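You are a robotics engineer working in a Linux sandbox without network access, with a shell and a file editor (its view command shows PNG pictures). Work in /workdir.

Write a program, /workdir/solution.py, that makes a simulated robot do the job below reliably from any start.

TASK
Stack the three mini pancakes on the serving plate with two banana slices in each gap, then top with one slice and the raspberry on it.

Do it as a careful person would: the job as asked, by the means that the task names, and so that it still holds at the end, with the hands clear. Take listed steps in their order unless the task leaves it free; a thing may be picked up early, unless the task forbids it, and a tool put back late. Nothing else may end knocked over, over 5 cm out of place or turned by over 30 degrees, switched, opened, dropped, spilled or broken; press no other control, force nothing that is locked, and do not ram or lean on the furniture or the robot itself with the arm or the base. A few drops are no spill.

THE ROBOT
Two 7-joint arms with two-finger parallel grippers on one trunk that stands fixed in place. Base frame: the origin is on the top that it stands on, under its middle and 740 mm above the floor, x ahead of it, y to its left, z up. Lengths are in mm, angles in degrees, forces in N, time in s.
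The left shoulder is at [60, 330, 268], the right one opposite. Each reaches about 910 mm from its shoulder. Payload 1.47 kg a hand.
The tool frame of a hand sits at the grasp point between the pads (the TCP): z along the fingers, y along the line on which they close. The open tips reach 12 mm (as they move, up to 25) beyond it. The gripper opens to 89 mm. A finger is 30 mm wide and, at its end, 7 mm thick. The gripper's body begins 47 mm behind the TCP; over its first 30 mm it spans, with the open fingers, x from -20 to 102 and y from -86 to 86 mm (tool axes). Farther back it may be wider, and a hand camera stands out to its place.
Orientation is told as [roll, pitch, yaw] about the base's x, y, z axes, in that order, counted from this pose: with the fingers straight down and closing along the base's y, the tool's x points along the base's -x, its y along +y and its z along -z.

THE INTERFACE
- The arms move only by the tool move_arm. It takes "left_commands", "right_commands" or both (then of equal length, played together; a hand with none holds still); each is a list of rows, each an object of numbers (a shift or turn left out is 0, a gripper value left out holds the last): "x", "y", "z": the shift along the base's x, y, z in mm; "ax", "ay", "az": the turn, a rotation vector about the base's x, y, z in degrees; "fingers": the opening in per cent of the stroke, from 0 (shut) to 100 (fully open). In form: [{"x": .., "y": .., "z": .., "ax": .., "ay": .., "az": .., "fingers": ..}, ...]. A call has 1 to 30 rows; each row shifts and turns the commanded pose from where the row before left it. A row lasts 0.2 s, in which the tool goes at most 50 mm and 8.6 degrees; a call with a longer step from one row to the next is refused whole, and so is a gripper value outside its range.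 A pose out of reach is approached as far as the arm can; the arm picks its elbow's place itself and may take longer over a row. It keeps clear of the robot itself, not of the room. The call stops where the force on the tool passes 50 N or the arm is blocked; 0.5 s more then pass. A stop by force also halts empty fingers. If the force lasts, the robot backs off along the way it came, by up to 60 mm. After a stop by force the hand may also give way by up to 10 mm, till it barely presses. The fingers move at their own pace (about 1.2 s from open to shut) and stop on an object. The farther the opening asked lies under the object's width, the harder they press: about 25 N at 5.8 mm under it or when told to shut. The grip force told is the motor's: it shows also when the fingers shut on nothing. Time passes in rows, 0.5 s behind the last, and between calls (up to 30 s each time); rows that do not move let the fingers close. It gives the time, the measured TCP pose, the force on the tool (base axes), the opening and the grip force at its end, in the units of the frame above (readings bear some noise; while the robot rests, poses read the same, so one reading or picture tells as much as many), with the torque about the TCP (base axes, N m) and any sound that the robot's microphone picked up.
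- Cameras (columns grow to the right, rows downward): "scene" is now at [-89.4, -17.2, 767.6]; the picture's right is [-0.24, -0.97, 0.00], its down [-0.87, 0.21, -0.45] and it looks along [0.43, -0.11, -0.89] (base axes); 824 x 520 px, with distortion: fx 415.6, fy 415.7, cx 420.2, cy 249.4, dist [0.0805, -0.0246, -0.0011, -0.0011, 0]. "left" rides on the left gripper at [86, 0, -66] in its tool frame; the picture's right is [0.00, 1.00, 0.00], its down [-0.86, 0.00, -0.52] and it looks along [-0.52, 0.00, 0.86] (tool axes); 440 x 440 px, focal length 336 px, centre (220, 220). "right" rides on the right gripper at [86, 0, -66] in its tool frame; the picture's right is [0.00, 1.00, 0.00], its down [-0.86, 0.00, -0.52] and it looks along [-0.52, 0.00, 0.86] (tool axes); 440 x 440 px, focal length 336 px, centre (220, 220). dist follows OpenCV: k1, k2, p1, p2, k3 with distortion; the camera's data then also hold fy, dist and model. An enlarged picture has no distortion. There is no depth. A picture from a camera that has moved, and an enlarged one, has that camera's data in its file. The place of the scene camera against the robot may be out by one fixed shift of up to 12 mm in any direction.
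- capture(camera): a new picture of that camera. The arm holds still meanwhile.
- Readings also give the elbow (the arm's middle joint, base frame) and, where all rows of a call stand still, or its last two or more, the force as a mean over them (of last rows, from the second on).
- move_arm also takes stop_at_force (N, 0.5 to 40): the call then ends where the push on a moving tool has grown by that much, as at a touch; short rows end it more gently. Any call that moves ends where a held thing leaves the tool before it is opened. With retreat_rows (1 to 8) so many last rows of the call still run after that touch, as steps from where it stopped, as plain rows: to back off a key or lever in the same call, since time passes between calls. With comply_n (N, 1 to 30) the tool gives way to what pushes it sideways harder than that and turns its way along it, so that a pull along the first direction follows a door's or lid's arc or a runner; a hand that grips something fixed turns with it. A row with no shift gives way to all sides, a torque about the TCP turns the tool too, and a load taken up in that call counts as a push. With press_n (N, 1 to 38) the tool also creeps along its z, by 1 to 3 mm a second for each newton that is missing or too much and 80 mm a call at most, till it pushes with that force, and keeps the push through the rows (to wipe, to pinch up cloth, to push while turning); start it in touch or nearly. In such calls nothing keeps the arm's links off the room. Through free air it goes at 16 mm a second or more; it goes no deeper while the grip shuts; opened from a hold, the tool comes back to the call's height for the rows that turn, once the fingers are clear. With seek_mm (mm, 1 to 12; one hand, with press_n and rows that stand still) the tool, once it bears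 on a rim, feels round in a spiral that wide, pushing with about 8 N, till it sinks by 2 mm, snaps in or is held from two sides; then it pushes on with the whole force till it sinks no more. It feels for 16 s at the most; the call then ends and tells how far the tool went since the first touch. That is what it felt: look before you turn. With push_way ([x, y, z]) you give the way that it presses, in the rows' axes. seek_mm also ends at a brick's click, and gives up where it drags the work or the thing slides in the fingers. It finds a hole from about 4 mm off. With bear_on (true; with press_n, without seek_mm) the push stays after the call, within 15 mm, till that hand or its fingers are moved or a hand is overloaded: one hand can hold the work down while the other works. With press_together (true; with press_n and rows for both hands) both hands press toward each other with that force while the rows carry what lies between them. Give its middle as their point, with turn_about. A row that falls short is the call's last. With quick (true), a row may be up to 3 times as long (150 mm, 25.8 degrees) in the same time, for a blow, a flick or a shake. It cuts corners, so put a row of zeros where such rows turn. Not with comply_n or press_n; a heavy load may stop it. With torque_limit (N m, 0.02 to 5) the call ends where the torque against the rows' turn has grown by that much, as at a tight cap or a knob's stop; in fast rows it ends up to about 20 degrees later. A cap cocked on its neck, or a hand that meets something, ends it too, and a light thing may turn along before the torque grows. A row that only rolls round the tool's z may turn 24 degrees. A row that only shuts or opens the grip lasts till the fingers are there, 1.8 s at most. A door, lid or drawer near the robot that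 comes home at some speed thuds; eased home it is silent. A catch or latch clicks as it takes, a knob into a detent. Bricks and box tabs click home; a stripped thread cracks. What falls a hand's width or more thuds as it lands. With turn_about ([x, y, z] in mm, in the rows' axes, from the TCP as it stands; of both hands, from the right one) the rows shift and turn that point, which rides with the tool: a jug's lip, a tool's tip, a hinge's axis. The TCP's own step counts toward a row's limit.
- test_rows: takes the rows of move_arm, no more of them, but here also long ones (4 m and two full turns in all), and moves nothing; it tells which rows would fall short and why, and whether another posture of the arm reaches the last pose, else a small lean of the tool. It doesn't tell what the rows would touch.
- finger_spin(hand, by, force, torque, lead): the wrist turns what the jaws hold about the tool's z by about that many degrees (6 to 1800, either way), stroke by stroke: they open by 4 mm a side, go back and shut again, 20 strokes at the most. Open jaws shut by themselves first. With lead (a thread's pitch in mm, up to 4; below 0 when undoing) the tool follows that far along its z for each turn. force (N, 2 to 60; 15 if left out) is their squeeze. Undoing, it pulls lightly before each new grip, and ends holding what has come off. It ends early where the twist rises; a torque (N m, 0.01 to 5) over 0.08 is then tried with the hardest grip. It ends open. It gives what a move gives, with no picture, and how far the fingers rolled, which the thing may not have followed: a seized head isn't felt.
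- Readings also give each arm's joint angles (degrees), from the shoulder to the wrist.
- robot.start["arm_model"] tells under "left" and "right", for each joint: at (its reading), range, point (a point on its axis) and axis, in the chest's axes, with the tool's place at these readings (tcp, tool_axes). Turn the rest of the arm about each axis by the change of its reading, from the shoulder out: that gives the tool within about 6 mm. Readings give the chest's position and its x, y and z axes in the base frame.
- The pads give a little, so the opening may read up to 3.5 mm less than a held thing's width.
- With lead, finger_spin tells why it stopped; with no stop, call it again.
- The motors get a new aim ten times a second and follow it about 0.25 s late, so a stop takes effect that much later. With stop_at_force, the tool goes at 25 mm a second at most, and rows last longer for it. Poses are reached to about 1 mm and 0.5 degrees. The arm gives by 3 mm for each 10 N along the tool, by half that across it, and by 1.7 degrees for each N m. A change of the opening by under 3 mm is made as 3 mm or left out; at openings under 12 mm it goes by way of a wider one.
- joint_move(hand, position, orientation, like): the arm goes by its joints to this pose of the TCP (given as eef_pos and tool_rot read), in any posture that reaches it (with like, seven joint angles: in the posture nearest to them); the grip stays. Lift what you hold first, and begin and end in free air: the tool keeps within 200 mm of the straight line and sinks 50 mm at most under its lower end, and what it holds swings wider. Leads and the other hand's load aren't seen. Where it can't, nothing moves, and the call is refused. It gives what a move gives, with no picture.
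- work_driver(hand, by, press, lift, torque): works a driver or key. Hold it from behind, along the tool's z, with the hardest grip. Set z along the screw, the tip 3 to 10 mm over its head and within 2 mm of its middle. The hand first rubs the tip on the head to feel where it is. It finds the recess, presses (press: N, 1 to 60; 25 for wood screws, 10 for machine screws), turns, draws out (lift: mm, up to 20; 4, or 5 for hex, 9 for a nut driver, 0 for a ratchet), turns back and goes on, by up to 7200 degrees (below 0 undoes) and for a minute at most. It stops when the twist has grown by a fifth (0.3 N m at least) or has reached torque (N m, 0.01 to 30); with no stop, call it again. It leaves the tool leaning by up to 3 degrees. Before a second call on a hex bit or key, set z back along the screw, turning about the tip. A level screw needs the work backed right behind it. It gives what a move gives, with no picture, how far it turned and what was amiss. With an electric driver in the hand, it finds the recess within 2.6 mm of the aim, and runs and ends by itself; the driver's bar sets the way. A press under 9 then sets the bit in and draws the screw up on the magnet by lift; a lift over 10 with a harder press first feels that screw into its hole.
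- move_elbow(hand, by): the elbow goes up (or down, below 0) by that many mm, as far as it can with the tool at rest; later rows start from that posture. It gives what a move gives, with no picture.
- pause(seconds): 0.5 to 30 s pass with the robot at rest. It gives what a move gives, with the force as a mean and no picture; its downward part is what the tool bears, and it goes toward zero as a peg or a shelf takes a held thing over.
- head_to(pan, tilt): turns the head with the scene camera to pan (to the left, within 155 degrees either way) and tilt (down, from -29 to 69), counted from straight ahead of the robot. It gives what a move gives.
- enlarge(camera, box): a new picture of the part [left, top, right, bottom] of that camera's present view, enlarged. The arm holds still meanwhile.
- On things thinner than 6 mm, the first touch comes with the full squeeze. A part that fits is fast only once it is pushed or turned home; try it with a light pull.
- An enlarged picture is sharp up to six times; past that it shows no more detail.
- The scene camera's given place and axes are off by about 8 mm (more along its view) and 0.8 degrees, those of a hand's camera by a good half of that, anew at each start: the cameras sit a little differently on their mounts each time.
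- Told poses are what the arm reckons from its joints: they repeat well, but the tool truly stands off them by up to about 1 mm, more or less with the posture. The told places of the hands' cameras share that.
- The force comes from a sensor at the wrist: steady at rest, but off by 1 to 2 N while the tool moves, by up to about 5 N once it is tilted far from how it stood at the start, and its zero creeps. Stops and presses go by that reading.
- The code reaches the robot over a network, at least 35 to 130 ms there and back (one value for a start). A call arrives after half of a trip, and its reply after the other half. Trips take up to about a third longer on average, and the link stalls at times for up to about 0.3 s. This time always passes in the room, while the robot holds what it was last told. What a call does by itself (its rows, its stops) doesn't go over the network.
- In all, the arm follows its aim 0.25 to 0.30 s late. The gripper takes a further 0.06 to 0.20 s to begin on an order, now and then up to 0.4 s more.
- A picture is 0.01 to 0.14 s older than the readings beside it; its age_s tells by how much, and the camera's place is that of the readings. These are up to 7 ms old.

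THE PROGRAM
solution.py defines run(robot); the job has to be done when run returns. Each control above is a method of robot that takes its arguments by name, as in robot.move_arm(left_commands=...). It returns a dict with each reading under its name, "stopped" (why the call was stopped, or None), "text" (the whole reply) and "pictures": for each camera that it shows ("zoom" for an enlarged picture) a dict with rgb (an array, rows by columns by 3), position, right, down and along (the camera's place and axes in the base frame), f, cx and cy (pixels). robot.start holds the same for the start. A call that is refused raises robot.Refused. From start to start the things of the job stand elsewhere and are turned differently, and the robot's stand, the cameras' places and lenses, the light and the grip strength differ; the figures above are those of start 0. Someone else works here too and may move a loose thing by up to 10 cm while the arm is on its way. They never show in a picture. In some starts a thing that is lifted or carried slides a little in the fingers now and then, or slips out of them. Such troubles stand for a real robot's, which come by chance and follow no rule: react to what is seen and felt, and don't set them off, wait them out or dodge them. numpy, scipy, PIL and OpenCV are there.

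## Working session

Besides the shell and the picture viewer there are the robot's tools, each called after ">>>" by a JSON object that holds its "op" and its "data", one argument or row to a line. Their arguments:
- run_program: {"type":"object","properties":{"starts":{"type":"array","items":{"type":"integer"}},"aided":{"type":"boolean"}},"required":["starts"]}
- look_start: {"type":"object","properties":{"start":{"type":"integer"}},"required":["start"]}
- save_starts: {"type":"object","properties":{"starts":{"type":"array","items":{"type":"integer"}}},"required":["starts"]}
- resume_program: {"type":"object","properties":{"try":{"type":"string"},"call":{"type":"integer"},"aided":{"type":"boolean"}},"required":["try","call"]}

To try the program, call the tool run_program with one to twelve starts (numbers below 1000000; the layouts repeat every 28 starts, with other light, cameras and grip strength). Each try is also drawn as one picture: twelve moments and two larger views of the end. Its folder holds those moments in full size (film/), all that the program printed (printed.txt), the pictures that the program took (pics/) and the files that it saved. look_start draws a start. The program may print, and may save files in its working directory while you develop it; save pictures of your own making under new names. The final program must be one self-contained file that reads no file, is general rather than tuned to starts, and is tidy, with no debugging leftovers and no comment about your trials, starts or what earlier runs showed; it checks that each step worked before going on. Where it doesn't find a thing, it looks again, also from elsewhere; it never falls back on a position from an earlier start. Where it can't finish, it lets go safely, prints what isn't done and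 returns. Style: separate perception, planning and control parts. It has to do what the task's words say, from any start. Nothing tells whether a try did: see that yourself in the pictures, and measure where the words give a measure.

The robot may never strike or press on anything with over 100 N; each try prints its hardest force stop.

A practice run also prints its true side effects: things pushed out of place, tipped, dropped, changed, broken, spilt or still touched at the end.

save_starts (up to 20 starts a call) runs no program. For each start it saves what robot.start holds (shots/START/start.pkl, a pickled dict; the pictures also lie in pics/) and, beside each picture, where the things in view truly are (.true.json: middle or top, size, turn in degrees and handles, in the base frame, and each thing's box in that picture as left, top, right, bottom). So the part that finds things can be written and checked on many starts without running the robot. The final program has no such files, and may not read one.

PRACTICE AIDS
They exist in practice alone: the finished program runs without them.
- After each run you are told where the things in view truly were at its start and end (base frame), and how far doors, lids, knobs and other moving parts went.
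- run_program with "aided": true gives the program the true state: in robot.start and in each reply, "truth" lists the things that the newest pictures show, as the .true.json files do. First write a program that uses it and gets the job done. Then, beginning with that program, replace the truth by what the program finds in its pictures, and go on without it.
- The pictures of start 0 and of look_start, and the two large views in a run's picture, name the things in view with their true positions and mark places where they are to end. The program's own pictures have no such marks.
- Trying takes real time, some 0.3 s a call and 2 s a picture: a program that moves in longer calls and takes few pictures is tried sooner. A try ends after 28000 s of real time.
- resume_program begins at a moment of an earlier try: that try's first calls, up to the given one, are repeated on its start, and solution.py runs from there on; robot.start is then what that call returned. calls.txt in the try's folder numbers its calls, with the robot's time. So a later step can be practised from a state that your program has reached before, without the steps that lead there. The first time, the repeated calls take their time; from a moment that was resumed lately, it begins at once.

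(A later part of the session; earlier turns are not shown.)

>>> {"op": "run_program", "data": {
  "starts": [9,1,4,6,8,10,11,13],
  "aided": true
}}

```text
start 9: the program ran to its end; ended at 1079 s after 926 calls; force stops 0; side effects: none; picture: runs/025_start9/film.png
truly, at the start (base frame, mm): mini pancake middle [195.0, 23.0, 20.0], turned 119.0 degrees; mini pancake middle [222.0, 291.0, 20.0], turned 105.0 degrees; mini pancake middle [367.0, 176.0, 20.0], turned -96.0 degrees; banana slice middle [262.0, -439.0, 19.0], turned 80.0 degrees; banana slice middle [293.0, -391.0, 19.0], turned 85.0 degrees; banana slice middle [196.0, -459.0, 19.0], turned 125.0 degrees; banana slice middle [337.0, -424.0, 19.0], turned 1.0 degrees; banana slice middle [329.0, -338.0, 19.0], turned 43.0 degrees; raspberry middle [248.0, -535.0, 8.0], turned 28.0 degrees; serving plate middle [248.0, -140.0, 21.0], turned -90.0 degrees; recipe card middle [522.0, -56.0, 133.0], turned -89.0 degrees; plating board middle [274.0, -80.0, 7.0], turned -90.0 degrees
truly, at the end (base frame, mm): mini pancake middle [247.0, -141.0, 45.0], turned 104.0 degrees; mini pancake middle [249.0, -139.0, 66.0], turned 81.0 degrees; mini pancake middle [248.0, -141.0, 25.0], turned -109.0 degrees; banana slice middle [239.0, -151.0, 56.0], turned -146.0 degrees; banana slice middle [236.0, -150.0, 35.0], turned 65.0 degrees; banana slice middle [248.0, -140.0, 77.0], turned 179.0 degrees; raspberry middle [249.0, -136.0, 90.0], turned 166.0 degrees; serving plate middle [248.0, -140.0, 21.0], turned -90.0 degrees

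start 1: the program ran to its end; ended at 1274 s after 1094 calls; force stops 0; side effects: none; picture: runs/025_start1/film.png
truly, at the start (base frame, mm): mini pancake middle [234.0, 175.0, 20.0], turned 112.0 degrees; mini pancake middle [372.0, 206.0, 20.0], turned -24.0 degrees; mini pancake middle [243.0, 281.0, 20.0], turned 20.0 degrees; banana slice middle [406.0, -539.0, 19.0], turned 63.0 degrees; banana slice middle [434.0, -454.0, 19.0], turned 31.0 degrees; banana slice middle [291.0, -519.0, 19.0], turned -134.0 degrees; banana slice middle [306.0, -439.0, 19.0], turned -61.0 degrees; banana slice middle [374.0, -415.0, 19.0], turned 45.0 degrees; raspberry middle [402.0, -338.0, 23.0], turned -113.0 degrees; serving plate middle [359.0, -129.0, 21.0], turned 7.0 degrees; recipe card middle [574.0, -119.0, 133.0], turned -90.0 degrees; plating board middle [329.0, -117.0, 7.0], turned -88.0 degrees
truly, at the end (base frame, mm): mini pancake middle [363.0, -130.0, 45.0], turned 99.0 degrees; mini pancake middle [359.0, -130.0, 25.0], turned -67.0 degrees; mini pancake middle [363.0, -130.0, 66.0], turned -23.0 degrees; banana slice middle [364.0, -131.0, 77.0], turned 127.0 degrees; banana slice middle [351.0, -138.0, 56.0], turned -60.0 degrees; banana slice middle [350.0, -137.0, 35.0], turned -44.0 degrees; raspberry middle [363.0, -132.0, 91.0], turned -64.0 degrees; serving plate middle [359.0, -129.0, 21.0], turned 7.0 degrees

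start 4: the program ran to its end; ended at 1860 s after 1483 calls; force stops 0; side effects: none; picture: runs/025_start4/film.png
truly, at the start (base frame, mm): mini pancake middle [184.0, 82.0, 20.0], turned 87.0 degrees; mini pancake middle [331.0, 187.0, 20.0], turned 173.0 degrees; mini pancake middle [221.0, 242.0, 20.0], turned -79.0 degrees; banana slice middle [218.0, -573.0, 19.0], turned -102.0 degrees; banana slice middle [360.0, -589.0, 19.0], turned 8.0 degrees; banana slice middle [309.0, -505.0, 19.0], turned -84.0 degrees; raspberry middle [232.0, -490.0, 23.0], turned -45.0 degrees; serving plate middle [261.0, -148.0, 21.0], turned 48.0 degrees; recipe card middle [524.0, -247.0, 133.0], turned -89.0 degrees; plating board middle [266.0, -170.0, 7.0], turned -89.0 degrees
truly, at the end (base frame, mm): mini pancake middle [261.0, -149.0, 66.0], turned 40.0 degrees; mini pancake middle [260.0, -149.0, 25.0], turned 153.0 degrees; mini pancake middle [261.0, -148.0, 45.0], turned -88.0 degrees; banana slice middle [262.0, -149.0, 77.0], turned 13.0 degrees; raspberry middle [261.0, -149.0, 91.0], turned 41.0 degrees; serving plate middle [261.0, -148.0, 21.0], turned 48.0 degrees; recipe card middle [524.0, -247.0, 133.0], turned -89.0 degrees

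start 6: the program ran to its end; ended at 1748 s after 1435 calls; force stops 0; side effects: none; picture: runs/025_start6/film.png
truly, at the start (base frame, mm): mini pancake middle [189.0, 193.0, 20.0], turned -7.0 degrees; mini pancake middle [300.0, 184.0, 20.0], turned 75.0 degrees; mini pancake middle [272.0, 297.0, 20.0], turned -82.0 degrees; banana slice middle [216.0, 28.0, 19.0], turned 128.0 degrees; banana slice middle [327.0, -282.0, 19.0], turned 56.0 degrees; banana slice middle [209.0, -305.0, 19.0], turned 95.0 degrees; banana slice middle [377.0, -336.0, 19.0], turned -93.0 degrees; serving plate middle [245.0, -110.0, 21.0], turned -90.0 degrees; recipe card middle [508.0, -30.0, 133.0], turned -91.0 degrees; plating board middle [270.0, -50.0, 7.0], turned -90.0 degrees
truly, at the end (base frame, mm): mini pancake middle [255.0, 50.0, 20.0], turned -7.0 degrees; mini pancake middle [245.0, -109.0, 25.0], turned 38.0 degrees; mini pancake middle [223.0, -50.0, 30.0], turned -169.0 degrees; banana slice middle [254.0, -99.0, 35.0], turned 123.0 degrees; banana slice middle [336.0, 90.0, 19.0], turned -161.0 degrees; banana slice middle [192.0, -413.0, 19.0], turned 168.0 degrees; banana slice middle [334.0, 6.0, 19.0], turned 138.0 degrees; banana slice middle [335.0, -228.0, 19.0], turned 19.0 degrees; raspberry middle [288.0, -459.0, 23.0], turned -90.0 degrees; serving plate middle [245.0, -110.0, 21.0], turned -90.0 degrees

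start 8: the program ran to its end; ended at 724 s after 649 calls; force stops 0; side effects: none; picture: runs/025_start8/film.png
truly, at the start (base frame, mm): mini pancake middle [207.0, 79.0, 20.0], turned -81.0 degrees; mini pancake middle [362.0, 200.0, 20.0], turned -72.0 degrees; mini pancake middle [213.0, 241.0, 20.0], turned -57.0 degrees; banana slice middle [183.0, -502.0, 19.0], turned 170.0 degrees; banana slice middle [364.0, -421.0, 19.0], turned -129.0 degrees; banana slice middle [301.0, -449.0, 19.0], turned -44.0 degrees; banana slice middle [198.0, -457.0, 19.0], turned 154.0 degrees; banana slice middle [322.0, -367.0, 19.0], turned -68.0 degrees; raspberry middle [301.0, -504.0, 23.0], turned -122.0 degrees; serving plate middle [246.0, -110.0, 21.0], turned 44.0 degrees; recipe card middle [526.0, -86.0, 133.0], turned -90.0 degrees; plating board middle [279.0, -85.0, 7.0], turned -92.0 degrees
truly, at the end (base frame, mm): mini pancake middle [246.0, -109.0, 45.0], turned -98.0 degrees; mini pancake middle [246.0, -109.0, 25.0], turned -100.0 degrees; mini pancake middle [246.0, -110.0, 66.0], turned -79.0 degrees; banana slice middle [246.0, -110.0, 77.0], turned -86.0 degrees; banana slice middle [237.0, -120.0, 35.0], turned -19.0 degrees; banana slice middle [236.0, -120.0, 56.0], turned -68.0 degrees; raspberry middle [245.0, -111.0, 91.0], turned -36.0 degrees; serving plate middle [246.0, -110.0, 21.0], turned 44.0 degrees

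start 10: the program ran to its end; ended at 1166 s after 1010 calls; force stops 0; side effects: none; picture: runs/025_start10/film.png
truly, at the start (base frame, mm): mini pancake middle [197.0, 57.0, 20.0], turned 114.0 degrees; mini pancake middle [366.0, 177.0, 20.0], turned -88.0 degrees; mini pancake middle [235.0, 336.0, 20.0], turned 114.0 degrees; banana slice middle [359.0, -450.0, 19.0], turned 4.0 degrees; banana slice middle [300.0, -452.0, 19.0], turned -164.0 degrees; banana slice middle [190.0, -308.0, 19.0], turned 26.0 degrees; banana slice middle [186.0, -451.0, 19.0], turned -19.0 degrees; banana slice middle [339.0, -336.0, 19.0], turned 155.0 degrees; raspberry middle [271.0, -324.0, 23.0], turned -127.0 degrees; serving plate middle [256.0, -114.0, 21.0], turned -91.0 degrees; recipe card middle [527.0, -28.0, 133.0], turned -91.0 degrees; plating board middle [282.0, -54.0, 7.0], turned -91.0 degrees
truly, at the end (base frame, mm): mini pancake middle [255.0, -114.0, 66.0], turned 96.0 degrees; mini pancake middle [255.0, -115.0, 45.0], turned -98.0 degrees; mini pancake middle [255.0, -114.0, 25.0], turned 59.0 degrees; banana slice middle [245.0, -127.0, 56.0], turned 73.0 degrees; banana slice middle [247.0, -126.0, 35.0], turned 118.0 degrees; serving plate middle [256.0, -114.0, 21.0], turned -91.0 degrees

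start 11: the program ran to its end; ended at 699 s after 660 calls; force stops 0; side effects: none; picture: runs/025_start11/film.png
truly, at the start (base frame, mm): mini pancake middle [219.0, 50.0, 20.0], turned -64.0 degrees; mini pancake middle [318.0, 274.0, 20.0], turned 147.0 degrees; mini pancake middle [226.0, 141.0, 20.0], turned 156.0 degrees; banana slice middle [198.0, -371.0, 19.0], turned 58.0 degrees; banana slice middle [366.0, -356.0, 19.0], turned 37.0 degrees; banana slice middle [209.0, -493.0, 19.0], turned -169.0 degrees; banana slice middle [281.0, -500.0, 19.0], turned 96.0 degrees; raspberry middle [319.0, -391.0, 23.0], turned 90.0 degrees; serving plate middle [317.0, -173.0, 21.0], turned -97.0 degrees; recipe card middle [526.0, -86.0, 133.0], turned -90.0 degrees; plating board middle [266.0, -80.0, 7.0], turned -90.0 degrees
truly, at the end (base frame, mm): mini pancake middle [317.0, -174.0, 25.0], turned -100.0 degrees; mini pancake middle [316.0, -173.0, 66.0], turned 107.0 degrees; mini pancake middle [317.0, -173.0, 45.0], turned 143.0 degrees; banana slice middle [305.0, -180.0, 35.0], turned 75.0 degrees; banana slice middle [317.0, -174.0, 77.0], turned -1.0 degrees; banana slice middle [303.0, -181.0, 56.0], turned 166.0 degrees; banana slice middle [329.0, -165.0, 56.0], turned -162.0 degrees; raspberry middle [318.0, -175.0, 91.0], turned 136.0 degrees; serving plate middle [317.0, -173.0, 21.0], turned -97.0 degrees

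start 13: the program ran to its end; ended at 1385 s after 1076 calls; force stops 0; side effects: none; picture: runs/025_start13/film.png
truly, at the start (base frame, mm): mini pancake middle [219.0, -41.0, 20.0], turned -77.0 degrees; mini pancake middle [200.0, 89.0, 20.0], turned -88.0 degrees; mini pancake middle [234.0, 288.0, 20.0], turned -166.0 degrees; banana slice middle [259.0, -533.0, 19.0], turned -17.0 degrees; banana slice middle [341.0, -341.0, 19.0], turned 92.0 degrees; banana slice middle [205.0, -513.0, 19.0], turned 123.0 degrees; banana slice middle [213.0, -308.0, 19.0], turned -151.0 degrees; banana slice middle [348.0, -475.0, 19.0], turned -11.0 degrees; raspberry middle [307.0, -384.0, 23.0], turned -82.0 degrees; serving plate middle [245.0, -178.0, 21.0], turned -88.0 degrees; recipe card middle [526.0, -44.0, 133.0], turned -91.0 degrees; plating board middle [268.0, -117.0, 7.0], turned -88.0 degrees
truly, at the end (base frame, mm): mini pancake middle [246.0, -178.0, 25.0], turned -99.0 degrees; mini pancake middle [247.0, -177.0, 45.0], turned -121.0 degrees; mini pancake middle [247.0, -177.0, 66.0], turned -162.0 degrees; banana slice middle [256.0, -220.0, 24.0], turned -16.0 degrees; raspberry middle [307.0, -384.0, 23.0], turned -82.0 degrees; serving plate middle [245.0, -178.0, 21.0], turned -88.0 degrees
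```

```bash
cd /workdir; ./brief.sh '025_*' | grep -v calibrate
```

```text
== /workdir/runs/025_start1
   0.0 faults [(2, ('way', 81, 174)), (6, ('plate', 41, 302)), (9, ('top', 14, 203))]
  91.6    locate <pan [234.9 174.9  19.5] lean 0 err [ 0.9 -0.1 -0.5] tilt 0> sup 0.81
  95.8    still_there False img 21 take pancake 0.00 [0. 0. 0.] err [-54.1  17.9  -0.5] tilt 0
  95.8 Looking again: the pancake isn't where it was.
 107.0    locate <pan [371.8 206.3  19.5] lean 0 err [-0.2  0.3 -0.5] tilt 0> sup 0.79
 185.7    FAULT drop banana slice ('way', 81, 174) [ 353.8 -232.7   78. ]
 190.8    fit_held img 36 sup 0.00 slide [12.  0.  0.] pitch 5 believed err [-10.6  91.9  59. ] tilt 0
 197.6 Looking again: the banana slice isn't in the hand.
 202.7    placed? banana slice 0.00 [-2.4  1.1  0. ]
 210.8    still_there True img 41 take banana slice 0.69 [-0.   0.5  0. ] err [ 0.6 -0.4  0. ] tilt 0
 215.1    still_there True img 42 take banana slice 0.62 [0.5 0.8 0. ] err [ 0.6 -0.3  0. ] tilt 0
 309.6    locate <pan [289.8 157.4  19.5] lean 0 err [ 0.8  0.4 -0.5] tilt 0> sup 0.80
 342.3    fit_held img 62 sup 0.00 slide [-0.  0.  0.] pitch 0 believed err [-4.4  7.6 61.9] tilt 4
 349.3 Looking again: the pancake isn't in the hand.
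 354.5    placed? pancake 0.00 [12.2  1.1  0. ]
 372.7    locate <ban [ 377.  -129.1   34.7] lean 14 err [ 0.  -0.1 -0.3] tilt 0> sup 0.92
 381.9    STOP stopped in row 10 (right hand): the force on the tool changed by as much as was asked; the advance/take/take/lower
 383.1    STOP stopped in row 3 (right hand): the force on the tool changed by as much as was asked; the  advance/take/take/lower
      (x3)
 385.6    lower 5.9 [0.3, -0.6, 1.5]
 385.6 Looking again: the fingers met something beside the banana slice.
 397.6    locate <ban [ 353. -148.   35.] lean 0 err [0. 0. 0.] tilt 0> sup 0.92
 405.9    still_there True img 74 take banana slice 0.69 [1.2 1.  0. ] err [ 0.4 -0.   0. ] tilt 0
 450.6    locate <pan [ 369.7 -145.    24.5] lean 0 err [ 0.7  0.  -0.5] tilt 0> sup 0.74
 450.6    locate <ban [ 377.  -128.5   34.2] lean 47 err [-0.   0.5 -0.8] tilt 0> sup 0.92
 463.3    still_there True img 83 take banana slice 0.48 [-0.9  4.   0. ] err [-0.   0.5 -0.8] tilt 0
 469.8    still_there False img 84 take banana slice 0.42 [-1.5  6.1  0. ] err [ 0.1  0.8 -0.8] tilt 0
 469.8 Looking again: the banana slice isn't between the fingers.
 482.5    locate <pan [ 369.6 -145.    24.5] lean 0 err [ 0.6 -0.  -0.5] tilt 0> sup 0.72
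 482.5    locate <ban [ 376.8 -129.3   35. ] lean 14 err [-0.2 -0.3  0. ] tilt 0> sup 0.93
 506.9    fit_held img 90 sup 1.00 slide [0.8 0.4 0. ] pitch 12 believed err [ 0.1 -0.3  0.4] tilt 0
 509.9    fit_held img 91 sup 0.86 slide [ 1.   0.4 -0. ] pitch 12 believed err [-0.2  0.3 -0.6] tilt 12
 510.9    fit_held img 92 sup 0.86 slide [1.  0.4 0. ] pitch 12 believed err [ 0.   0.3 -0.3] tilt 12
 536.4    locate <pan [ 369.7 -144.8   24.5] lean 0 err [ 0.7  0.2 -0.5] tilt 0> sup 0.92
 609.6    locate <pan [337.2 -94.   24.5] lean 0 err [ 0.2  1.  -1.5] tilt 4> sup 0.79
 697.2    FAULT ('plate', 41, 302)
 700.3    still_there False img 119 stack plate 0.12 [-0.1  4.   0. ] err [ 22.5 -35.    0. ] tilt 0
 702.6    follow_plate 40.78
 823.4    locate <pan [321.7 101.7  19.5] lean 0 err [ 0.7 -0.3 -0.5] tilt 0> sup 0.81
 860.3    FAULT drop pancake ('top', 14, 203) [ 352.1 -119.   105.1]
 864.4    fit_held img 148 sup 0.00 slide [-1.4 -0.1  0. ] pitch 3 believed err [ 1.4  0.1 63.3] tilt 0
 871.2 Looking again: the pancake isn't in the hand.
 880.8    joint_move [-143.9, 508.1, 392.1] [-14.1, 241.0, 541.9] [-0.2 -0.5 -0.5] left [-147.5, 71.6, 129.4, 136.5, -48.3, 100.8, 49.6] -> [-50.3, -33.0, 0.2, 141.7, 0.0, 71.4, -0.2] None
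 888.6    placed? pancake 0.00 [-2.3 -5.6  0. ]
 907.3    locate <pan [353.9 -92.3  33.9] lean 25 err [ 0.9 -0.3 -1.1] tilt 24> sup 0.92
 924.3    lower 1.9 [-0.5, -0.1, 0.1]
 981.0    locate <pan [309.3  22.6  19.5] lean 0 err [ 0.3 -0.4 -0.5] tilt 0> sup 0.78
1042.4    joint_move [84.0, 177.9, 523.0] [-13.8, 241.1, 542.1] [0.2 0.  0.1] left [-88.9, -39.5, 30.8, 140.8, 19.7, 75.1, -19.4] -> [-50.0, -33.1, 0.1, 141.6, -0.1, 71.2, -0.1] None
1197.7    locate <ban [ 405.9 -539.5   19. ] lean 0 err [-0.1 -0.5  0. ] tilt 0> sup 0.88
1273.5 Done: the stack is complete.
== /workdir/runs/025_start10
   0.0 faults [(1, ('plate', 35, 103)), (4, ('off', 8, 153)), (7, ('plate', 66, 59))]
 111.9    FAULT ('plate', 35, 103)
 114.7    still_there False img 22 stack plate 0.11 [-1.3 -3.3  0. ] err [-7.5 34.8  0. ] tilt 0
 117.3    follow_plate 34.70
 254.0    FAULT ('off', 8, 153) pancake
 267.1    placed? pancake 0.75 [-7.2  3.   0. ]
 277.6 Looking again: the pancake is no longer there.
 315.3    still_there False img 57 stack banana slice 0.00 [-0.   0.3  0. ] err [ 0.4 -0.   0. ] tilt 0
 315.3    still_there False img 57 stack banana slice 0.00 [0.5 0.8 0. ] err [-0.4 -0.3  0. ] tilt 0
 321.5    STOP stopped in row 7 (left hand): the force on the tool changed by as much as was asked; the c advance/stack/set_down/lower
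 322.8    STOP stopped in row 3 (left hand): the force on the tool changed by as much as was asked; the c advance/stack/set_down/lower
      (x2)
 333.2    placed? pancake 0.36 [2.3 3.2 0. ]
 352.0    locate <pan [ 255.5 -112.8   56.5] lean 0 err [0.5 0.2 0.5] tilt 0> sup 0.89
 421.4    locate <pan [ 251.1 -107.4   45.5] lean 0 err [ 0.1 -0.4  0.5] tilt 0> sup 0.86
 495.4    locate <ban [ 247.2 -124.7   34.6] lean 13 err [ 0.2  0.3 -0.4] tilt 0> sup 0.94
 504.9    STOP stopped in row 11 (right hand): the force on the tool changed by as much as was asked; the advance/take/take/lower
 506.1    STOP stopped in row 3 (right hand): the force on the tool changed by as much as was asked; the  advance/take/take/lower
      (x2)
 507.2    lower 4.9 [-0.4, -1.0, 1.2]
 507.2 Looking again: the fingers met something beside the banana slice.
 519.1    locate <ban [ 263.9 -103.3   34.8] lean 25 err [-0.1 -0.3 -0.2] tilt 0> sup 0.88
 529.5    still_there True img 89 take banana slice 0.69 [ 0.1 -0.   0. ] err [-0.1 -0.4 -0.2] tilt 0
 537.9    fit_held img 90 sup 0.50 slide [ 0.6 -0.1 -0. ] pitch 28 believed err [ 0.  -0.4 -0.1] tilt 0
 544.0    fit_held img 91 sup 0.92 slide [ 0.5  0.1 -0. ] pitch 25 believed err [-0.  -0.2  0.2] tilt 25
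 545.2    fit_held img 92 sup 1.00 slide [ 0.5  0.1 -0. ] pitch 24 believed err [ 0.1  0.6 -0.7] tilt 24
 569.2    locate <pan [ 255.6 -112.7   24.5] lean 0 err [ 0.6  0.3 -0.5] tilt 0> sup 0.78
 569.2    locate <ban [ 247.4 -124.6   34.9] lean 40 err [ 0.4  0.4 -0.1] tilt 0> sup 0.96
 631.6    locate <pan [ 255.6 -112.7   24.5] lean 0 err [ 0.6  0.3 -0.5] tilt 0> sup 0.97
 640.6    joint_move [-142.1, -441.1, 456.2] [-12.8, -244.0, 544.1] [ 0.1 -0.2 -0.4] right [19.0, -57.3, -48.3, 138.0, -38.7, 88.6, 39.3] -> [-49.9, -32.4, 0.0, 141.2, -0.1, 71.6, 0.4] None
 782.6    FAULT ('plate', 66, 59)
 785.6    still_there False img 127 stack pancake 0.00 [0. 0. 0.] err [34.6 57.  -0.5] tilt 0
 788.7    follow_plate 66.17
 917.1    joint_move [-140.1, 516.9, 385.0] [-12.9, 242.9, 543.0] [0.1 0.4 0.5] left [-145.4, 73.1, 129.2, 135.7, -49.1, 102.7, 51.2] -> [-50.1, -32.6, 0.0, 141.1, 0.0, 71.7, -0.1] None
1085.0    joint_move [-147.0, 481.9, 419.0] [-14.0, 241.9, 543.1] [0.5 0.4 0.2] left [-152.6, 65.9, 129.9, 137.2, -44.9, 95.9, 45.9] -> [-50.0, -32.8, 0.1, 141.4, -0.2, 71.5, 0.3] None
1165.8 Done: the stack is complete.
== /workdir/runs/025_start11
   0.0 faults [(2, ('way', 91, 38)), (8, ('way', 55, 39)), (10, ('way', 96, 105))]
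 172.6    FAULT drop banana slice ('way', 91, 38) [ 333.4 -271.7   77.8]
 177.5    fit_held img 30 sup 0.00 slide [ 8.1 -0.1  0. ] pitch 14 believed err [-33.   86.   58.6] tilt 0
 183.7 Looking again: the banana slice isn't in the hand.
 188.9    placed? banana slice 0.00 [ 2.5 -5.7  0. ]
 196.9    still_there True img 35 take banana slice 0.62 [1.2 0.  0. ] err [ 0.6 -0.8  0. ] tilt 0
 200.1    still_there True img 36 take banana slice 0.58 [0.5 0.1 0. ] err [ 1.2 -0.9  0. ] tilt 0
 219.2    fit_held img 39 sup 0.95 slide [-1.1  0.   0. ] pitch 14 believed err [-0.4 -0.8 -0.6] tilt 0
 256.4    fit_held img 45 sup 0.57 slide [ 0.3  0.  -0. ] pitch 0 believed err [ 0.1 -0.5  0.3] tilt 0
 307.3    fit_held img 55 sup 0.59 slide [ 0.7 -0.1 -0. ] pitch 3 believed err [ 0.7 -0.2  0.9] tilt 0
 344.4    fit_held img 61 sup 0.50 slide [-0.1  0.2 -0. ] pitch 1 believed err [-0.5 -0.5  0.4] tilt 0
 374.4    locate <ban [ 280.6 -500.6   19. ] lean 0 err [-0.4 -0.6  0. ] tilt 0> sup 0.92
 440.9    FAULT drop pancake ('way', 55, 39) [297.7 -80.3  83.3]
 445.6    fit_held img 80 sup 0.00 slide [ 0.3 -0.   0. ] pitch 0 believed err [-23.   45.8  63.6] tilt 0
 451.9 Looking again: the pancake isn't in the hand.
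 457.4    placed? pancake 0.00 [-1.6 -4.7  0. ]
 470.2    locate <pan [297.  -77.   28.5] lean 21 err [ 0.  -1.   0.5] tilt 21> sup 0.94
 597.6    FAULT drop banana slice ('way', 96, 105) [ 302.6 -287.    88.4]
 602.7    fit_held img 106 sup 0.00 slide [ 0.  0. -0.] pitch 0 believed err [-15.  -10.9  63.9] tilt 0
 608.8 Looking again: the banana slice isn't in the hand.
 613.7    placed? banana slice 0.00 [6.6 3.7 0. ]
 699.3 Done: the stack is complete.
== /workdir/runs/025_start13
   0.0 faults [(2, ('plate', 72, 336)), (8, ('way', 79, 38)), (9, ('way', 9, 206))]
 164.4    FAULT ('plate', 72, 336)
 167.1    still_there False img 30 stack pancake 0.00 [0. 0. 0.] err [ 65.7 -29.7  -0.5] tilt 0
 170.1    follow_plate 72.17
 174.9    fit_held img 33 sup 0.69 slide [-0.7  0.1  0. ] pitch 0 believed err [-0.6 -0.4 -0.2] tilt 0
 375.5    locate <pan [234.2 287.7  19.5] lean 0 err [ 0.2 -0.3 -0.5] tilt 0> sup 0.92
 460.8    FAULT drop banana slice ('way', 79, 38) [ 265.3 -257.8  117.7]
 465.6    fit_held img 82 sup 0.00 slide [-5.5 -0.1  0. ] pitch 0 believed err [-16.3 -13.4  63.3] tilt 0
 473.0 Looking again: the banana slice isn't in the hand.
 478.7    placed? banana slice 0.00 [-3.7  8.   0. ]
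 490.4    locate <ban [ 254.9 -219.7   26.4] lean 28 err [-1.1  0.3  2.4] tilt 180> sup 0.65
 490.4    plan None
 490.4 Looking again: the hand can't get at the banana slice.
 502.5    locate <ban [ 255.9 -220.4   24.8] lean 40 err [-0.1 -0.4  0.8] tilt 180> sup 0.65
 502.5    plan None
 502.5 Looking again: the hand can't get at the banana slice.
 514.7    locate <ban [ 255.9 -220.2   24.8] lean 48 err [-0.1 -0.2  0.8] tilt 180> sup 0.67
 514.7    plan None
 514.7 Looking again: the hand can't get at the banana slice.
 527.0    locate <ban [ 255.6 -220.2   24. ] lean 0 err [-0.4 -0.2  0. ] tilt 180> sup 0.65
 527.0    plan None
 527.0 Looking again: the hand can't get at the banana slice.
 539.4    locate <ban [ 255.6 -220.6   24.4] lean 41 err [-0.4 -0.6  0.4] tilt 180> sup 0.67
 539.4    plan None
 539.4 Looking again: the hand can't get at the banana slice.
 551.5    locate <ban [ 255.8 -220.2   24.7] lean 42 err [-0.2 -0.2  0.7] tilt 180> sup 0.67
 551.5    plan None
 551.5 Looking again: the hand can't get at the banana slice.
 563.4    locate <ban [ 255.8 -220.4   24.5] lean 39 err [-0.2 -0.4  0.5] tilt 180> sup 0.67
 563.4    plan None
 563.4 Looking again: the hand can't get at the banana slice.
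 575.5    locate <ban [ 255.8 -220.1   24. ] lean 0 err [-0.2 -0.1  0. ] tilt 180> sup 0.67
 575.5    plan None
 575.5 Looking again: the hand can't get at the banana slice.
 587.9    locate <ban [ 255.6 -219.6   26.3] lean 27 err [-0.4  0.4  2.3] tilt 180> sup 0.65
 587.9    plan None
 587.9 Looking again: the hand can't get at the banana slice.
 600.1    locate <ban [ 255.5 -220.3   24. ] lean 0 err [-0.5 -0.3  0. ] tilt 180> sup 0.67
 600.1    plan None
 600.1 Looking again: the hand can't get at the banana slice.
 612.7    locate <ban [ 255.7 -219.4   26.1] lean 28 err [-0.3  0.6  2.1] tilt 180> sup 0.67
 612.7    plan None
 612.7 Looking again: the hand can't get at the banana slice.
 625.4    locate <ban [ 255.9 -220.3   24. ] lean 0 err [-0.1 -0.3  0. ] tilt 180> sup 0.67
 625.4    plan None
 625.4 Looking again: the hand can't get at the banana slice.
 638.0    locate <ban [ 255.9 -219.5   26. ] lean 27 err [-0.1  0.5  2. ] tilt 180> sup 0.66
 638.0    plan None
 638.0 Looking again: the hand can't get at the banana slice.
 650.7    locate <ban [ 255.9 -220.3   24.5] lean 41 err [-0.1 -0.3  0.5] tilt 180> sup 0.65
 650.7    plan None
 650.7 Looking again: the hand can't get at the banana slice.
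 663.3    locate <ban [ 255.5 -220.4   24. ] lean 0 err [-0.5 -0.4  0. ] tilt 180> sup 0.63
 663.3    plan None
 663.3 Looking again: the hand can't get at the banana slice.
 676.1    locate <ban [ 255.9 -220.4   24. ] lean 0 err [-0.1 -0.4  0. ] tilt 180> sup 0.62
 676.1    plan None
 676.1 Looking again: the hand can't get at the banana slice.
 688.8    locate <ban [ 255.7 -220.3   24. ] lean 0 err [-0.3 -0.3  0. ] tilt 180> sup 0.67
 688.8    plan None
 688.8 Looking again: the hand can't get at the banana slice.
 701.3    locate <ban [ 255.6 -220.4   24. ] lean 0 err [-0.4 -0.4  0. ] tilt 180> sup 0.67
 701.3    plan None
 701.3 Looking again: the hand can't get at the banana slice.
 713.8    locate <ban [ 256.2 -220.2   25.2] lean 46 err [ 0.2 -0.2  1.2] tilt 180> sup 0.67
 713.8    plan None
 713.8 Looking again: the hand can't get at the banana slice.
 725.9    locate <ban [ 255.8 -220.2   24.6] lean 43 err [-0.2 -0.2  0.6] tilt 180> sup 0.69
 725.9    plan None
 725.9 Looking again: the hand can't get at the banana slice.
 738.0    locate <ban [ 255.6 -220.2   24.6] lean 41 err [-0.4 -0.2  0.6] tilt 180> sup 0.68
 738.0    plan None
 738.0 Looking again: the hand can't get at the banana slice.
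 750.0    locate <ban [ 255.8 -220.3   24. ] lean 0 err [-0.2 -0.3  0. ] tilt 180> sup 0.65
 750.0    plan None
 750.0 Looking again: the hand can't get at the banana slice.
 762.0    locate <ban [ 255.9 -220.1   24.5] lean 44 err [-0.1 -0.1  0.5] tilt 180> sup 0.65
 762.0    plan None
 762.0 Looking again: the hand can't get at the banana slice.
 774.0    locate <ban [ 255.7 -220.3   24.3] lean 45 err [-0.3 -0.3  0.3] tilt 180> sup 0.66
 774.0    plan None
 774.0 Looking again: the hand can't get at the banana slice.
 785.6    locate <ban [ 256.  -220.1   24.9] lean 43 err [-0.  -0.1  0.9] tilt 180> sup 0.67
 785.6    plan None
 785.6 Looking again: the hand can't get at the banana slice.
 797.8    locate <ban [ 255.6 -220.1   24.7] lean 38 err [-0.4 -0.1  0.7] tilt 180> sup 0.67
 797.8    plan None
 797.8 Looking again: the hand can't get at the banana slice.
 810.3    locate <ban [ 256.  -219.8   25. ] lean 42 err [0.  0.2 1. ] tilt 180> sup 0.66
 810.3    plan None
 810.3 Looking again: the hand can't get at the banana slice.
 822.4    locate <ban [ 255.6 -219.5   26.2] lean 29 err [-0.4  0.5  2.2] tilt 180> sup 0.62
 822.4    plan None
 822.4 Looking again: the hand can't get at the banana slice.
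 834.4    locate <ban [ 255.6 -219.6   26. ] lean 30 err [-0.4  0.4  2. ] tilt 180> sup 0.63
 834.4    plan None
 834.4 Looking again: the hand can't get at the banana slice.
 846.2    locate <ban [ 255.6 -220.2   24.2] lean 26 err [-0.4 -0.2  0.2] tilt 180> sup 0.65
< truncated lines 212-513 >
... -0.6] tilt 168> sup 0.93
1129.5    plan None
1129.5 Looking again: the hand can't get at the pancake.
1143.8    locate <pan [223.1 -48.9  29.2] lean 13 err [ 0.1  1.1 -0.8] tilt 168> sup 0.97
1143.8    plan None
1143.8 Looking again: the hand can't get at the pancake.
1158.5    locate <pan [223.4 -48.8  29.1] lean 13 err [ 0.4  1.2 -0.9] tilt 168> sup 0.94
1158.5    plan None
1158.5 Looking again: the hand can't get at the pancake.
1172.8    locate <pan [223.2 -48.9  29.1] lean 13 err [ 0.2  1.1 -0.9] tilt 168> sup 0.94
1172.8    plan None
1172.8 Looking again: the hand can't get at the pancake.
1187.5    locate <pan [223.  -48.8  29.1] lean 13 err [ 0.   1.2 -0.9] tilt 168> sup 0.94
1187.5    plan None
1187.5 Looking again: the hand can't get at the pancake.
1202.2    locate <pan [223.3 -49.   28.7] lean 13 err [ 0.3  1.  -1.3] tilt 168> sup 0.95
1202.2    plan None
1202.2 Looking again: the hand can't get at the pancake.
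1216.6    locate <pan [223.3 -48.7  29.4] lean 13 err [ 0.3  1.3 -0.6] tilt 168> sup 0.94
1216.6    plan None
1216.6 Looking again: the hand can't get at the pancake.
1231.4    locate <pan [223.2 -48.9  29.2] lean 13 err [ 0.2  1.1 -0.8] tilt 168> sup 0.92
1231.4    plan None
1231.4 Looking again: the hand can't get at the pancake.
1246.3    locate <pan [223.3 -48.9  28.8] lean 13 err [ 0.3  1.1 -1.2] tilt 168> sup 0.93
1246.3    plan None
1246.3 Looking again: the hand can't get at the pancake.
1260.8    locate <pan [223.4 -48.9  29. ] lean 13 err [ 0.4  1.1 -1. ] tilt 168> sup 0.95
1260.8    plan None
1260.8 Looking again: the hand can't get at the pancake.
1281.8    locate <pan [223.3 -48.8  28.8] lean 13 err [ 0.3  1.2 -1.2] tilt 168> sup 0.96
1281.8    plan None
1281.8 Looking again: the hand can't get at the pancake.
1302.6    locate <pan [223.4 -48.7  29.1] lean 13 err [ 0.4  1.3 -0.9] tilt 168> sup 0.93
1302.6    plan None
1302.6 Looking again: the hand can't get at the pancake.
1323.5    locate <pan [223.3 -48.8  28.9] lean 13 err [ 0.3  1.2 -1.1] tilt 168> sup 0.97
1323.5    plan None
1323.5 Looking again: the hand can't get at the pancake.
1331.8    joint_move [86.9, -177.0, 522.0] [-15.1, -240.9, 541.9] [-0.3  0.  -0.2] right [-89.8, -39.7, 31.5, 140.8, 20.5, 75.3, -19.7] -> [-49.9, -33.1, -0.3, 141.8, 0.2, 71.0, -0.1] None
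1346.1    locate <pan [223.2 -48.9  29.1] lean 13 err [ 0.2  1.1 -0.9] tilt 168> sup 0.95
1346.1    plan None
1346.1 Looking again: the hand can't get at the pancake.
1361.0    locate <pan [223.2 -48.8  29.2] lean 13 err [ 0.2  1.2 -0.8] tilt 168> sup 0.93
1361.0    plan None
1361.0 Looking again: the hand can't get at the pancake.
1376.1    locate <pan [223.3 -48.8  29.3] lean 13 err [ 0.3  1.2 -0.7] tilt 168> sup 0.93
1376.1    plan None
1376.1 Looking again: the hand can't get at the pancake.
1390.6    locate <pan [223.2 -48.8  29.1] lean 13 err [ 0.2  1.2 -0.9] tilt 168> sup 0.93
1390.6    plan None
1390.6 Looking again: the hand can't get at the pancake.
1404.9    locate <pan [223.2 -48.8  29.4] lean 13 err [ 0.2  1.2 -0.6] tilt 168> sup 0.94
1404.9    plan None
1404.9 Looking again: the hand can't get at the pancake.
1419.4    locate <pan [223.2 -48.8  29.2] lean 13 err [ 0.2  1.2 -0.8] tilt 168> sup 0.93
1419.4    plan None
1419.4 Looking again: the hand can't get at the pancake.
1434.3    locate <pan [223.1 -48.9  28.7] lean 13 err [ 0.1  1.1 -1.3] tilt 168> sup 0.94
1434.3    plan None
1434.3 Looking again: the hand can't get at the pancake.
1448.8    locate <pan [223.4 -48.8  28.8] lean 13 err [ 0.4  1.2 -1.2] tilt 168> sup 0.93
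1448.8    plan None
1448.8 Looking again: the hand can't get at the pancake.
1463.6    locate <pan [223.3 -48.7  29.3] lean 13 err [ 0.3  1.3 -0.7] tilt 168> sup 0.95
1463.6    plan None
1463.6 Looking again: the hand can't get at the pancake.
1478.3    locate <pan [223.3 -48.8  29.1] lean 13 err [ 0.3  1.2 -0.9] tilt 168> sup 0.94
1478.3    plan None
1478.3 Looking again: the hand can't get at the pancake.
1492.8    locate <pan [223.2 -48.9  29.1] lean 13 err [ 0.2  1.1 -0.9] tilt 168> sup 0.94
1492.8    plan None
1492.8 Looking again: the hand can't get at the pancake.
1513.6    locate <pan [223.4 -49.   28.9] lean 13 err [ 0.4  1.  -1.1] tilt 168> sup 0.93
1513.6    plan None
1513.6 Looking again: the hand can't get at the pancake.
1533.8    locate <pan [223.3 -48.9  28.9] lean 13 err [ 0.3  1.1 -1.1] tilt 168> sup 0.94
1533.8    plan None
1533.8 Looking again: the hand can't get at the pancake.
1554.5    locate <pan [223.4 -48.9  29.1] lean 13 err [ 0.4  1.1 -0.9] tilt 168> sup 0.92
1554.5    plan None
1554.5 Looking again: the hand can't get at the pancake.
1562.6    joint_move [86.9, -177.1, 522.1] [-14.2, -240.1, 541.9] [ 0.4  0.2 -0.1] right [-89.9, -39.6, 31.5, 140.7, 20.3, 75.4, -19.9] -> [-50.3, -33.1, 0.2, 141.7, 0.3, 71.1, -0.3] None
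1576.9    locate <pan [223.2 -48.8  28.8] lean 13 err [ 0.2  1.2 -1.2] tilt 168> sup 0.92
1576.9    plan None
1576.9 Looking again: the hand can't get at the pancake.
1591.0    locate <pan [223.3 -48.8  29.3] lean 13 err [ 0.3  1.2 -0.7] tilt 168> sup 0.95
1591.0    plan None
1591.0 Looking again: the hand can't get at the pancake.
1605.3    locate <pan [223.4 -48.8  29. ] lean 13 err [ 0.4  1.2 -1. ] tilt 168> sup 0.94
1605.3    plan None
1605.3 Looking again: the hand can't get at the pancake.
1619.6    locate <pan [223.2 -48.7  29.3] lean 13 err [ 0.2  1.3 -0.7] tilt 168> sup 0.96
1619.6    plan None
1619.6 Looking again: the hand can't get at the pancake.
1633.7    locate <pan [223.3 -49.   28.7] lean 13 err [ 0.3  1.  -1.3] tilt 168> sup 0.96
1633.7    plan None
1633.7 Looking again: the hand can't get at the pancake.
1647.9    locate <pan [223.3 -48.8  29.2] lean 13 err [ 0.3  1.2 -0.8] tilt 168> sup 0.94
1647.9    plan None
1647.9 Looking again: the hand can't get at the pancake.
1662.2    locate <pan [223.3 -48.8  29. ] lean 13 err [ 0.3  1.2 -1. ] tilt 168> sup 0.94
1662.2    plan None
1662.2 Looking again: the hand can't get at the pancake.
1676.6    locate <pan [223.4 -48.8  29.1] lean 13 err [ 0.4  1.2 -0.9] tilt 168> sup 0.94
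1676.6    plan None
1676.6 Looking again: the hand can't get at the pancake.
1691.3    locate <pan [223.2 -48.9  29.1] lean 13 err [ 0.2  1.1 -0.9] tilt 168> sup 0.94
1691.3    plan None
1691.3 Looking again: the hand can't get at the pancake.
1705.8    locate <pan [223.3 -48.8  29.2] lean 13 err [ 0.3  1.2 -0.8] tilt 168> sup 0.94
1705.8    plan None
1705.8 Looking again: the hand can't get at the pancake.
1720.2    locate <pan [223.2 -48.8  28.9] lean 13 err [ 0.2  1.2 -1.1] tilt 168> sup 0.92
1720.2    plan None
1720.2 Looking again: the hand can't get at the pancake.
1741.3    locate <pan [223.3 -48.8  29.1] lean 13 err [ 0.3  1.2 -0.9] tilt 168> sup 0.92
1741.3    plan None
1741.3 Looking again: the hand can't get at the pancake.
1747.8 Not done: the stack still lacks 3 x pancake, 5 x banana slice, 1 x raspberry.
== /workdir/runs/025_start8
   0.0 faults [(1, ('plate', 28, 78)), (2, ('way', 60, 13)), (8, ('plate', 37, 116))]
  99.7    still_there False img 19 take pancake 0.00 [0. 0. 0.] err [ -8.  -52.8  -0.5] tilt 0
  99.7 Looking again: the pancake isn't where it was.
 143.1    FAULT ('plate', 28, 78)
 146.8    fit_held img 24 sup 0.88 slide [ 3.  -0.1 -0. ] pitch 4 believed err [-0.6  0.1  2.3] tilt 0
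      (x2)
 146.8    still_there False img 24 stack plate 0.12 [-1.3 -4.7  0. ] err [ 5.8 28.1  0. ] tilt 0
 149.1    fit_held img 25 sup 0.94 slide [ 4.2 -0.1 -0. ] pitch 5 believed err [-0.6  0.2  3.9] tilt 1
 149.1    follow_plate 28.25
 151.1    fit_held img 26 sup 0.94 slide [ 4.8 -0.2  0. ] pitch 6 believed err [ 0.1 -0.1  4.3] tilt 0
      (x2)
 151.1 Looking again: the pancake has slid in the fingers.
 154.7    fit_held img 27 sup 0.76 slide [5.3 0.1 0. ] pitch 6 believed err [-0.2 -0.3  5.3] tilt 0
 155.9    fit_held img 28 sup 0.94 slide [ 5.4  0.  -0. ] pitch 7 believed err [-0.3 -0.1  4.7] tilt 0
 159.5    STOP stopped in row 8 (left hand): the force on the tool changed by as much as was asked; the c set_aside/set_down/lower
 216.7    FAULT drop pancake ('way', 60, 13) [250.5 -91.1  75.1]
 221.7    fit_held img 35 sup 0.00 slide [ 0.  0. -0.] pitch 0 believed err [-37.8 -57.   97.3] tilt 0
 227.9 Looking again: the pancake isn't in the hand.
 232.7    placed? pancake 0.76 [ 5.7 17.8  0. ]
 244.3    locate <pan [251.4 -91.1  24.5] lean 0 err [ 0.4 -0.1 -0.5] tilt 0> sup 0.93
 289.4    joint_move [-144.1, -504.9, 394.9] [-16.1, -241.0, 542.1] [-0.1 -0.2  0.4] right [-148.0, 71.1, 129.6, 136.6, -48.2, 100.2, 49.3] -> [-49.8, -33.4, -0.2, 141.8, -0.2, 71.0, 0.0] No
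 553.4    FAULT ('plate', 37, 116)
 558.2    still_there False img 93 stack banana slice 0.00 [ 0.1 -1.4  0. ] err [-16.4  33.3   0. ] tilt 0
 558.2    still_there False img 93 stack pancake 0.00 [-7.2 -0.3  0. ] err [-16.3  33.1   0.5] tilt 0
 558.2    still_there False img 93 stack banana slice 0.00 [-2.   4.6  0. ] err [-17.1  33.4   0. ] tilt 0
 560.8    follow_plate 36.92
 642.8    locate <ban [ 182.7 -501.6   19. ] lean 0 err [-0.3  0.4  0. ] tilt 0> sup 0.87
 723.7    joint_move [-95.9, -332.0, 521.1] [-14.1, -242.1, 542.9] [0.4 0.  0. ] right [-9.7, -39.9, -32.0, 140.6, -20.5, 75.6, 20.3] -> [-49.9, -32.9, -0.1, 141.5, -0.1, 71.4, 0.2] None
 723.7 Done: the stack is complete.
== /workdir/runs/025_start9
   0.0 faults [(2, ('way', 24, 355)), (3, ('way', 3, 330)), (8, ('way', 64, 16))]
 101.2    locate <pan [195.   23.   19.5] lean 0 err [ 0.  -0.  -0.5] tilt 0> sup 0.91
 113.3    still_there False img 21 take pancake 0.00 [0. 0. 0.] err [-69.   -7.   -0.5] tilt 0
 113.3 Looking again: the pancake isn't where it was.
 131.8    locate <pan [367.5 176.2  19.5] lean 0 err [ 0.5  0.2 -0.5] tilt 0> sup 0.88
 142.5    joint_move [-147.9, -469.2, 430.1] [-15.0, -240.9, 542.1] [0.  0.  0.1] right [-155.5, 63.3, 130.5, 137.7, -43.2, 93.1, 43.9] -> [-50.0, -33.1, 0.0, 141.7, -0.2, 71.2, 0.1] None
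 217.5    FAULT drop banana slice ('way', 24, 355) [ 250.9 -171.8   77.4]
 221.9    fit_held img 36 sup 0.00 slide [12.1 -0.1 -0. ] pitch 3 believed err [15.6 14.9 54.1] tilt 180
 228.7 Looking again: the banana slice isn't in the hand.
 233.8    placed? banana slice 0.00 [  7.5 -10.9   0. ]
 255.8    FAULT drop banana slice ('way', 3, 330) [ 234.8 -154.3   98.2]
 260.0    fit_held img 44 sup 0.00 slide [11.7 -0.1  0. ] pitch 0 believed err [ 1.3 -0.5 42.6] tilt 0
 266.8 Looking again: the banana slice isn't in the hand.
 272.5    placed? banana slice 0.00 [ 2.9 -0.1  0. ]
 285.3    locate <ban [ 233.7 -153.5   35.1] lean 17 err [0.7 0.5 0.1] tilt 0> sup 0.72
 285.3    locate <ban [ 217.8 -169.3   24.1] lean 19 err [-0.2  0.7  0.1] tilt 180> sup 0.67
 290.6    still_there True img 51 take banana slice 0.65 [-1.2 -0.1  0. ] err [0.7 0.5 0.1] tilt 0
 316.7    fit_held img 53 sup 0.46 slide [ 4.3 -0.1  0. ] pitch 0 believed err [ 0.4 -0.1  0.6] tilt 1
 322.9    fit_held img 54 sup 1.00 slide [ 1.2 -0.3  0. ] pitch 18 believed err [-0.1 -0.4 -0.1] tilt 17
 324.1    fit_held img 55 sup 1.00 slide [ 1.2 -0.2  0. ] pitch 18 believed err [-0.9  0.1  0.2] tilt 17
 338.9 Looking again: the banana slice is no longer there.
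 372.5    fit_held img 63 sup 0.57 slide [0.8 0.  0. ] pitch 1 believed err [-0.3  0.8  0.4] tilt 0
      (x2)
 408.8    fit_held img 71 sup 0.54 slide [-0.1 -0.3 -0. ] pitch 4 believed err [ 0.9  0.2 -0.3] tilt 0
      (x2)
 412.4 Looking again: the banana slice has slid in the fingers.
 454.5    fit_held img 80 sup 0.62 slide [-0.3 -0.1  0. ] pitch 5 believed err [0.4 0.1 0.1] tilt 0
      (x2)
 455.8    fit_held img 81 sup 0.48 slide [ 5.9  0.  -0. ] pitch 22 believed err [0.3 0.3 0.3] tilt 0
 471.5    placed? banana slice 0.73 [-0.5  0.4  0. ]
 483.6    locate <ban [ 217.4 -169.8   24. ] lean 0 err [-0.6  0.2  0. ] tilt 180> sup 0.71
 488.3    still_there True img 87 take banana slice 0.50 [1.  1.1 0. ] err [-0.6  0.2  0. ] tilt 180
 491.7    still_there False img 88 take banana slice 0.42 [1.1 1.  0. ] err [-0.1  0.7  0. ] tilt 180
 491.7 Looking again: the banana slice isn't between the fingers.
 502.4    locate <ban [ 217.5 -169.7   24. ] lean 0 err [-0.5  0.3  0. ] tilt 180> sup 0.74
 507.0    still_there True img 92 take banana slice 0.65 [0.9 1.1 0. ] err [-0.5  0.3  0. ] tilt 180
 512.2    still_there True img 93 take banana slice 0.54 [0.7 0.9 0. ] err [-0.1  0.7  0. ] tilt 180
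 528.8    fit_held img 94 sup 0.58 slide [-0.6 -0.1 -0. ] pitch 4 believed err [ 0.2 -0.  -0.2] tilt 180
 605.1    joint_move [-145.0, -496.0, 406.1] [-13.0, -242.9, 542.9] [0.1 0.  0.2] right [-149.8, 68.6, 129.3, 136.6, -46.4, 98.3, 47.9] -> [-50.2, -32.6, 0.1, 141.3, 0.2, 71.6, -0.1] None
 637.3    FAULT drop banana slice ('way', 64, 16) [ 280.2 -202.5   95.7]
 642.1    fit_held img 111 sup 0.00 slide [-11.6   0.    0. ] pitch 0 believed err [-2.6 -5.  64. ] tilt 0
 649.5 Looking again: the banana slice isn't in the hand.
 654.7    placed? banana slice 0.00 [3.6 1.9 0. ]
 666.8    locate <ban [ 275.2 -191.7   27.2] lean 24 err [0.2 0.3 1.2] tilt 170> sup 0.89
 666.8    plan None
 666.8 Looking again: the hand can't get at the banana slice.
 679.3    locate <ban [ 275.  -191.6   26.7] lean 27 err [0.  0.4 0.7] tilt 170> sup 0.88
 679.3    plan None
 679.3 Looking again: the hand can't get at the banana slice.
 692.0    locate <ban [ 274.9 -191.5   26.2] lean 47 err [-0.1  0.5  0.2] tilt 170> sup 0.88
 692.0    plan None
 692.0 Looking again: the hand can't get at the banana slice.
 758.3    fit_held img 137 sup 0.54 slide [ 0.2 -0.2  0. ] pitch 3 believed err [ 0.6 -0.4 -0.1] tilt 0
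 845.3    locate <ban [ 274.9 -191.5   26. ] lean 38 err [-0.1  0.5 -0. ] tilt 170> sup 0.89
 845.3    plan None
 845.3 Looking again: the hand can't get at the banana slice.
 857.2    locate <ban [ 275.1 -191.2   27.2] lean 48 err [0.1 0.8 1.2] tilt 170> sup 0.89
 857.2    plan None
 857.2 Looking again: the hand can't get at the banana slice.
 869.4    locate <ban [ 275.  -190.4   29.3] lean 36 err [0.  1.6 3.3] tilt 170> sup 0.85
 869.4    plan None
 869.4 Looking again: the hand can't get at the banana slice.
 881.6    locate <ban [ 275.1 -190.4   29.8] lean 37 err [0.1 1.6 3.8] tilt 170> sup 0.88
 881.6    plan None
 881.6 Looking again: the hand can't get at the banana slice.
 893.5    locate <ban [ 275.1 -191.3   26.6] lean 47 err [0.1 0.7 0.6] tilt 170> sup 0.92
 893.5    plan None
 893.5 Looking again: the hand can't get at the banana slice.
 905.8    locate <ban [ 275.  -191.5   26.8] lean 25 err [0.  0.5 0.8] tilt 170> sup 0.89
 905.8    plan None
 905.8 Looking again: the hand can't get at the banana slice.
 917.9    locate <ban [ 275.2 -191.3   26.5] lean 16 err [0.2 0.7 0.5] tilt 170> sup 0.89
 934.5    still_there True img 170 take banana slice 0.58 [-0.5 -0.2  0. ] err [-0.3  0.3  0.5] tilt 170
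1029.9    locate <ras [ 247.1 -533.2    9. ] lean 0 err [-0.9  1.8  1. ] tilt 125> sup 0.89
1079.3 Done: the stack is complete.
```

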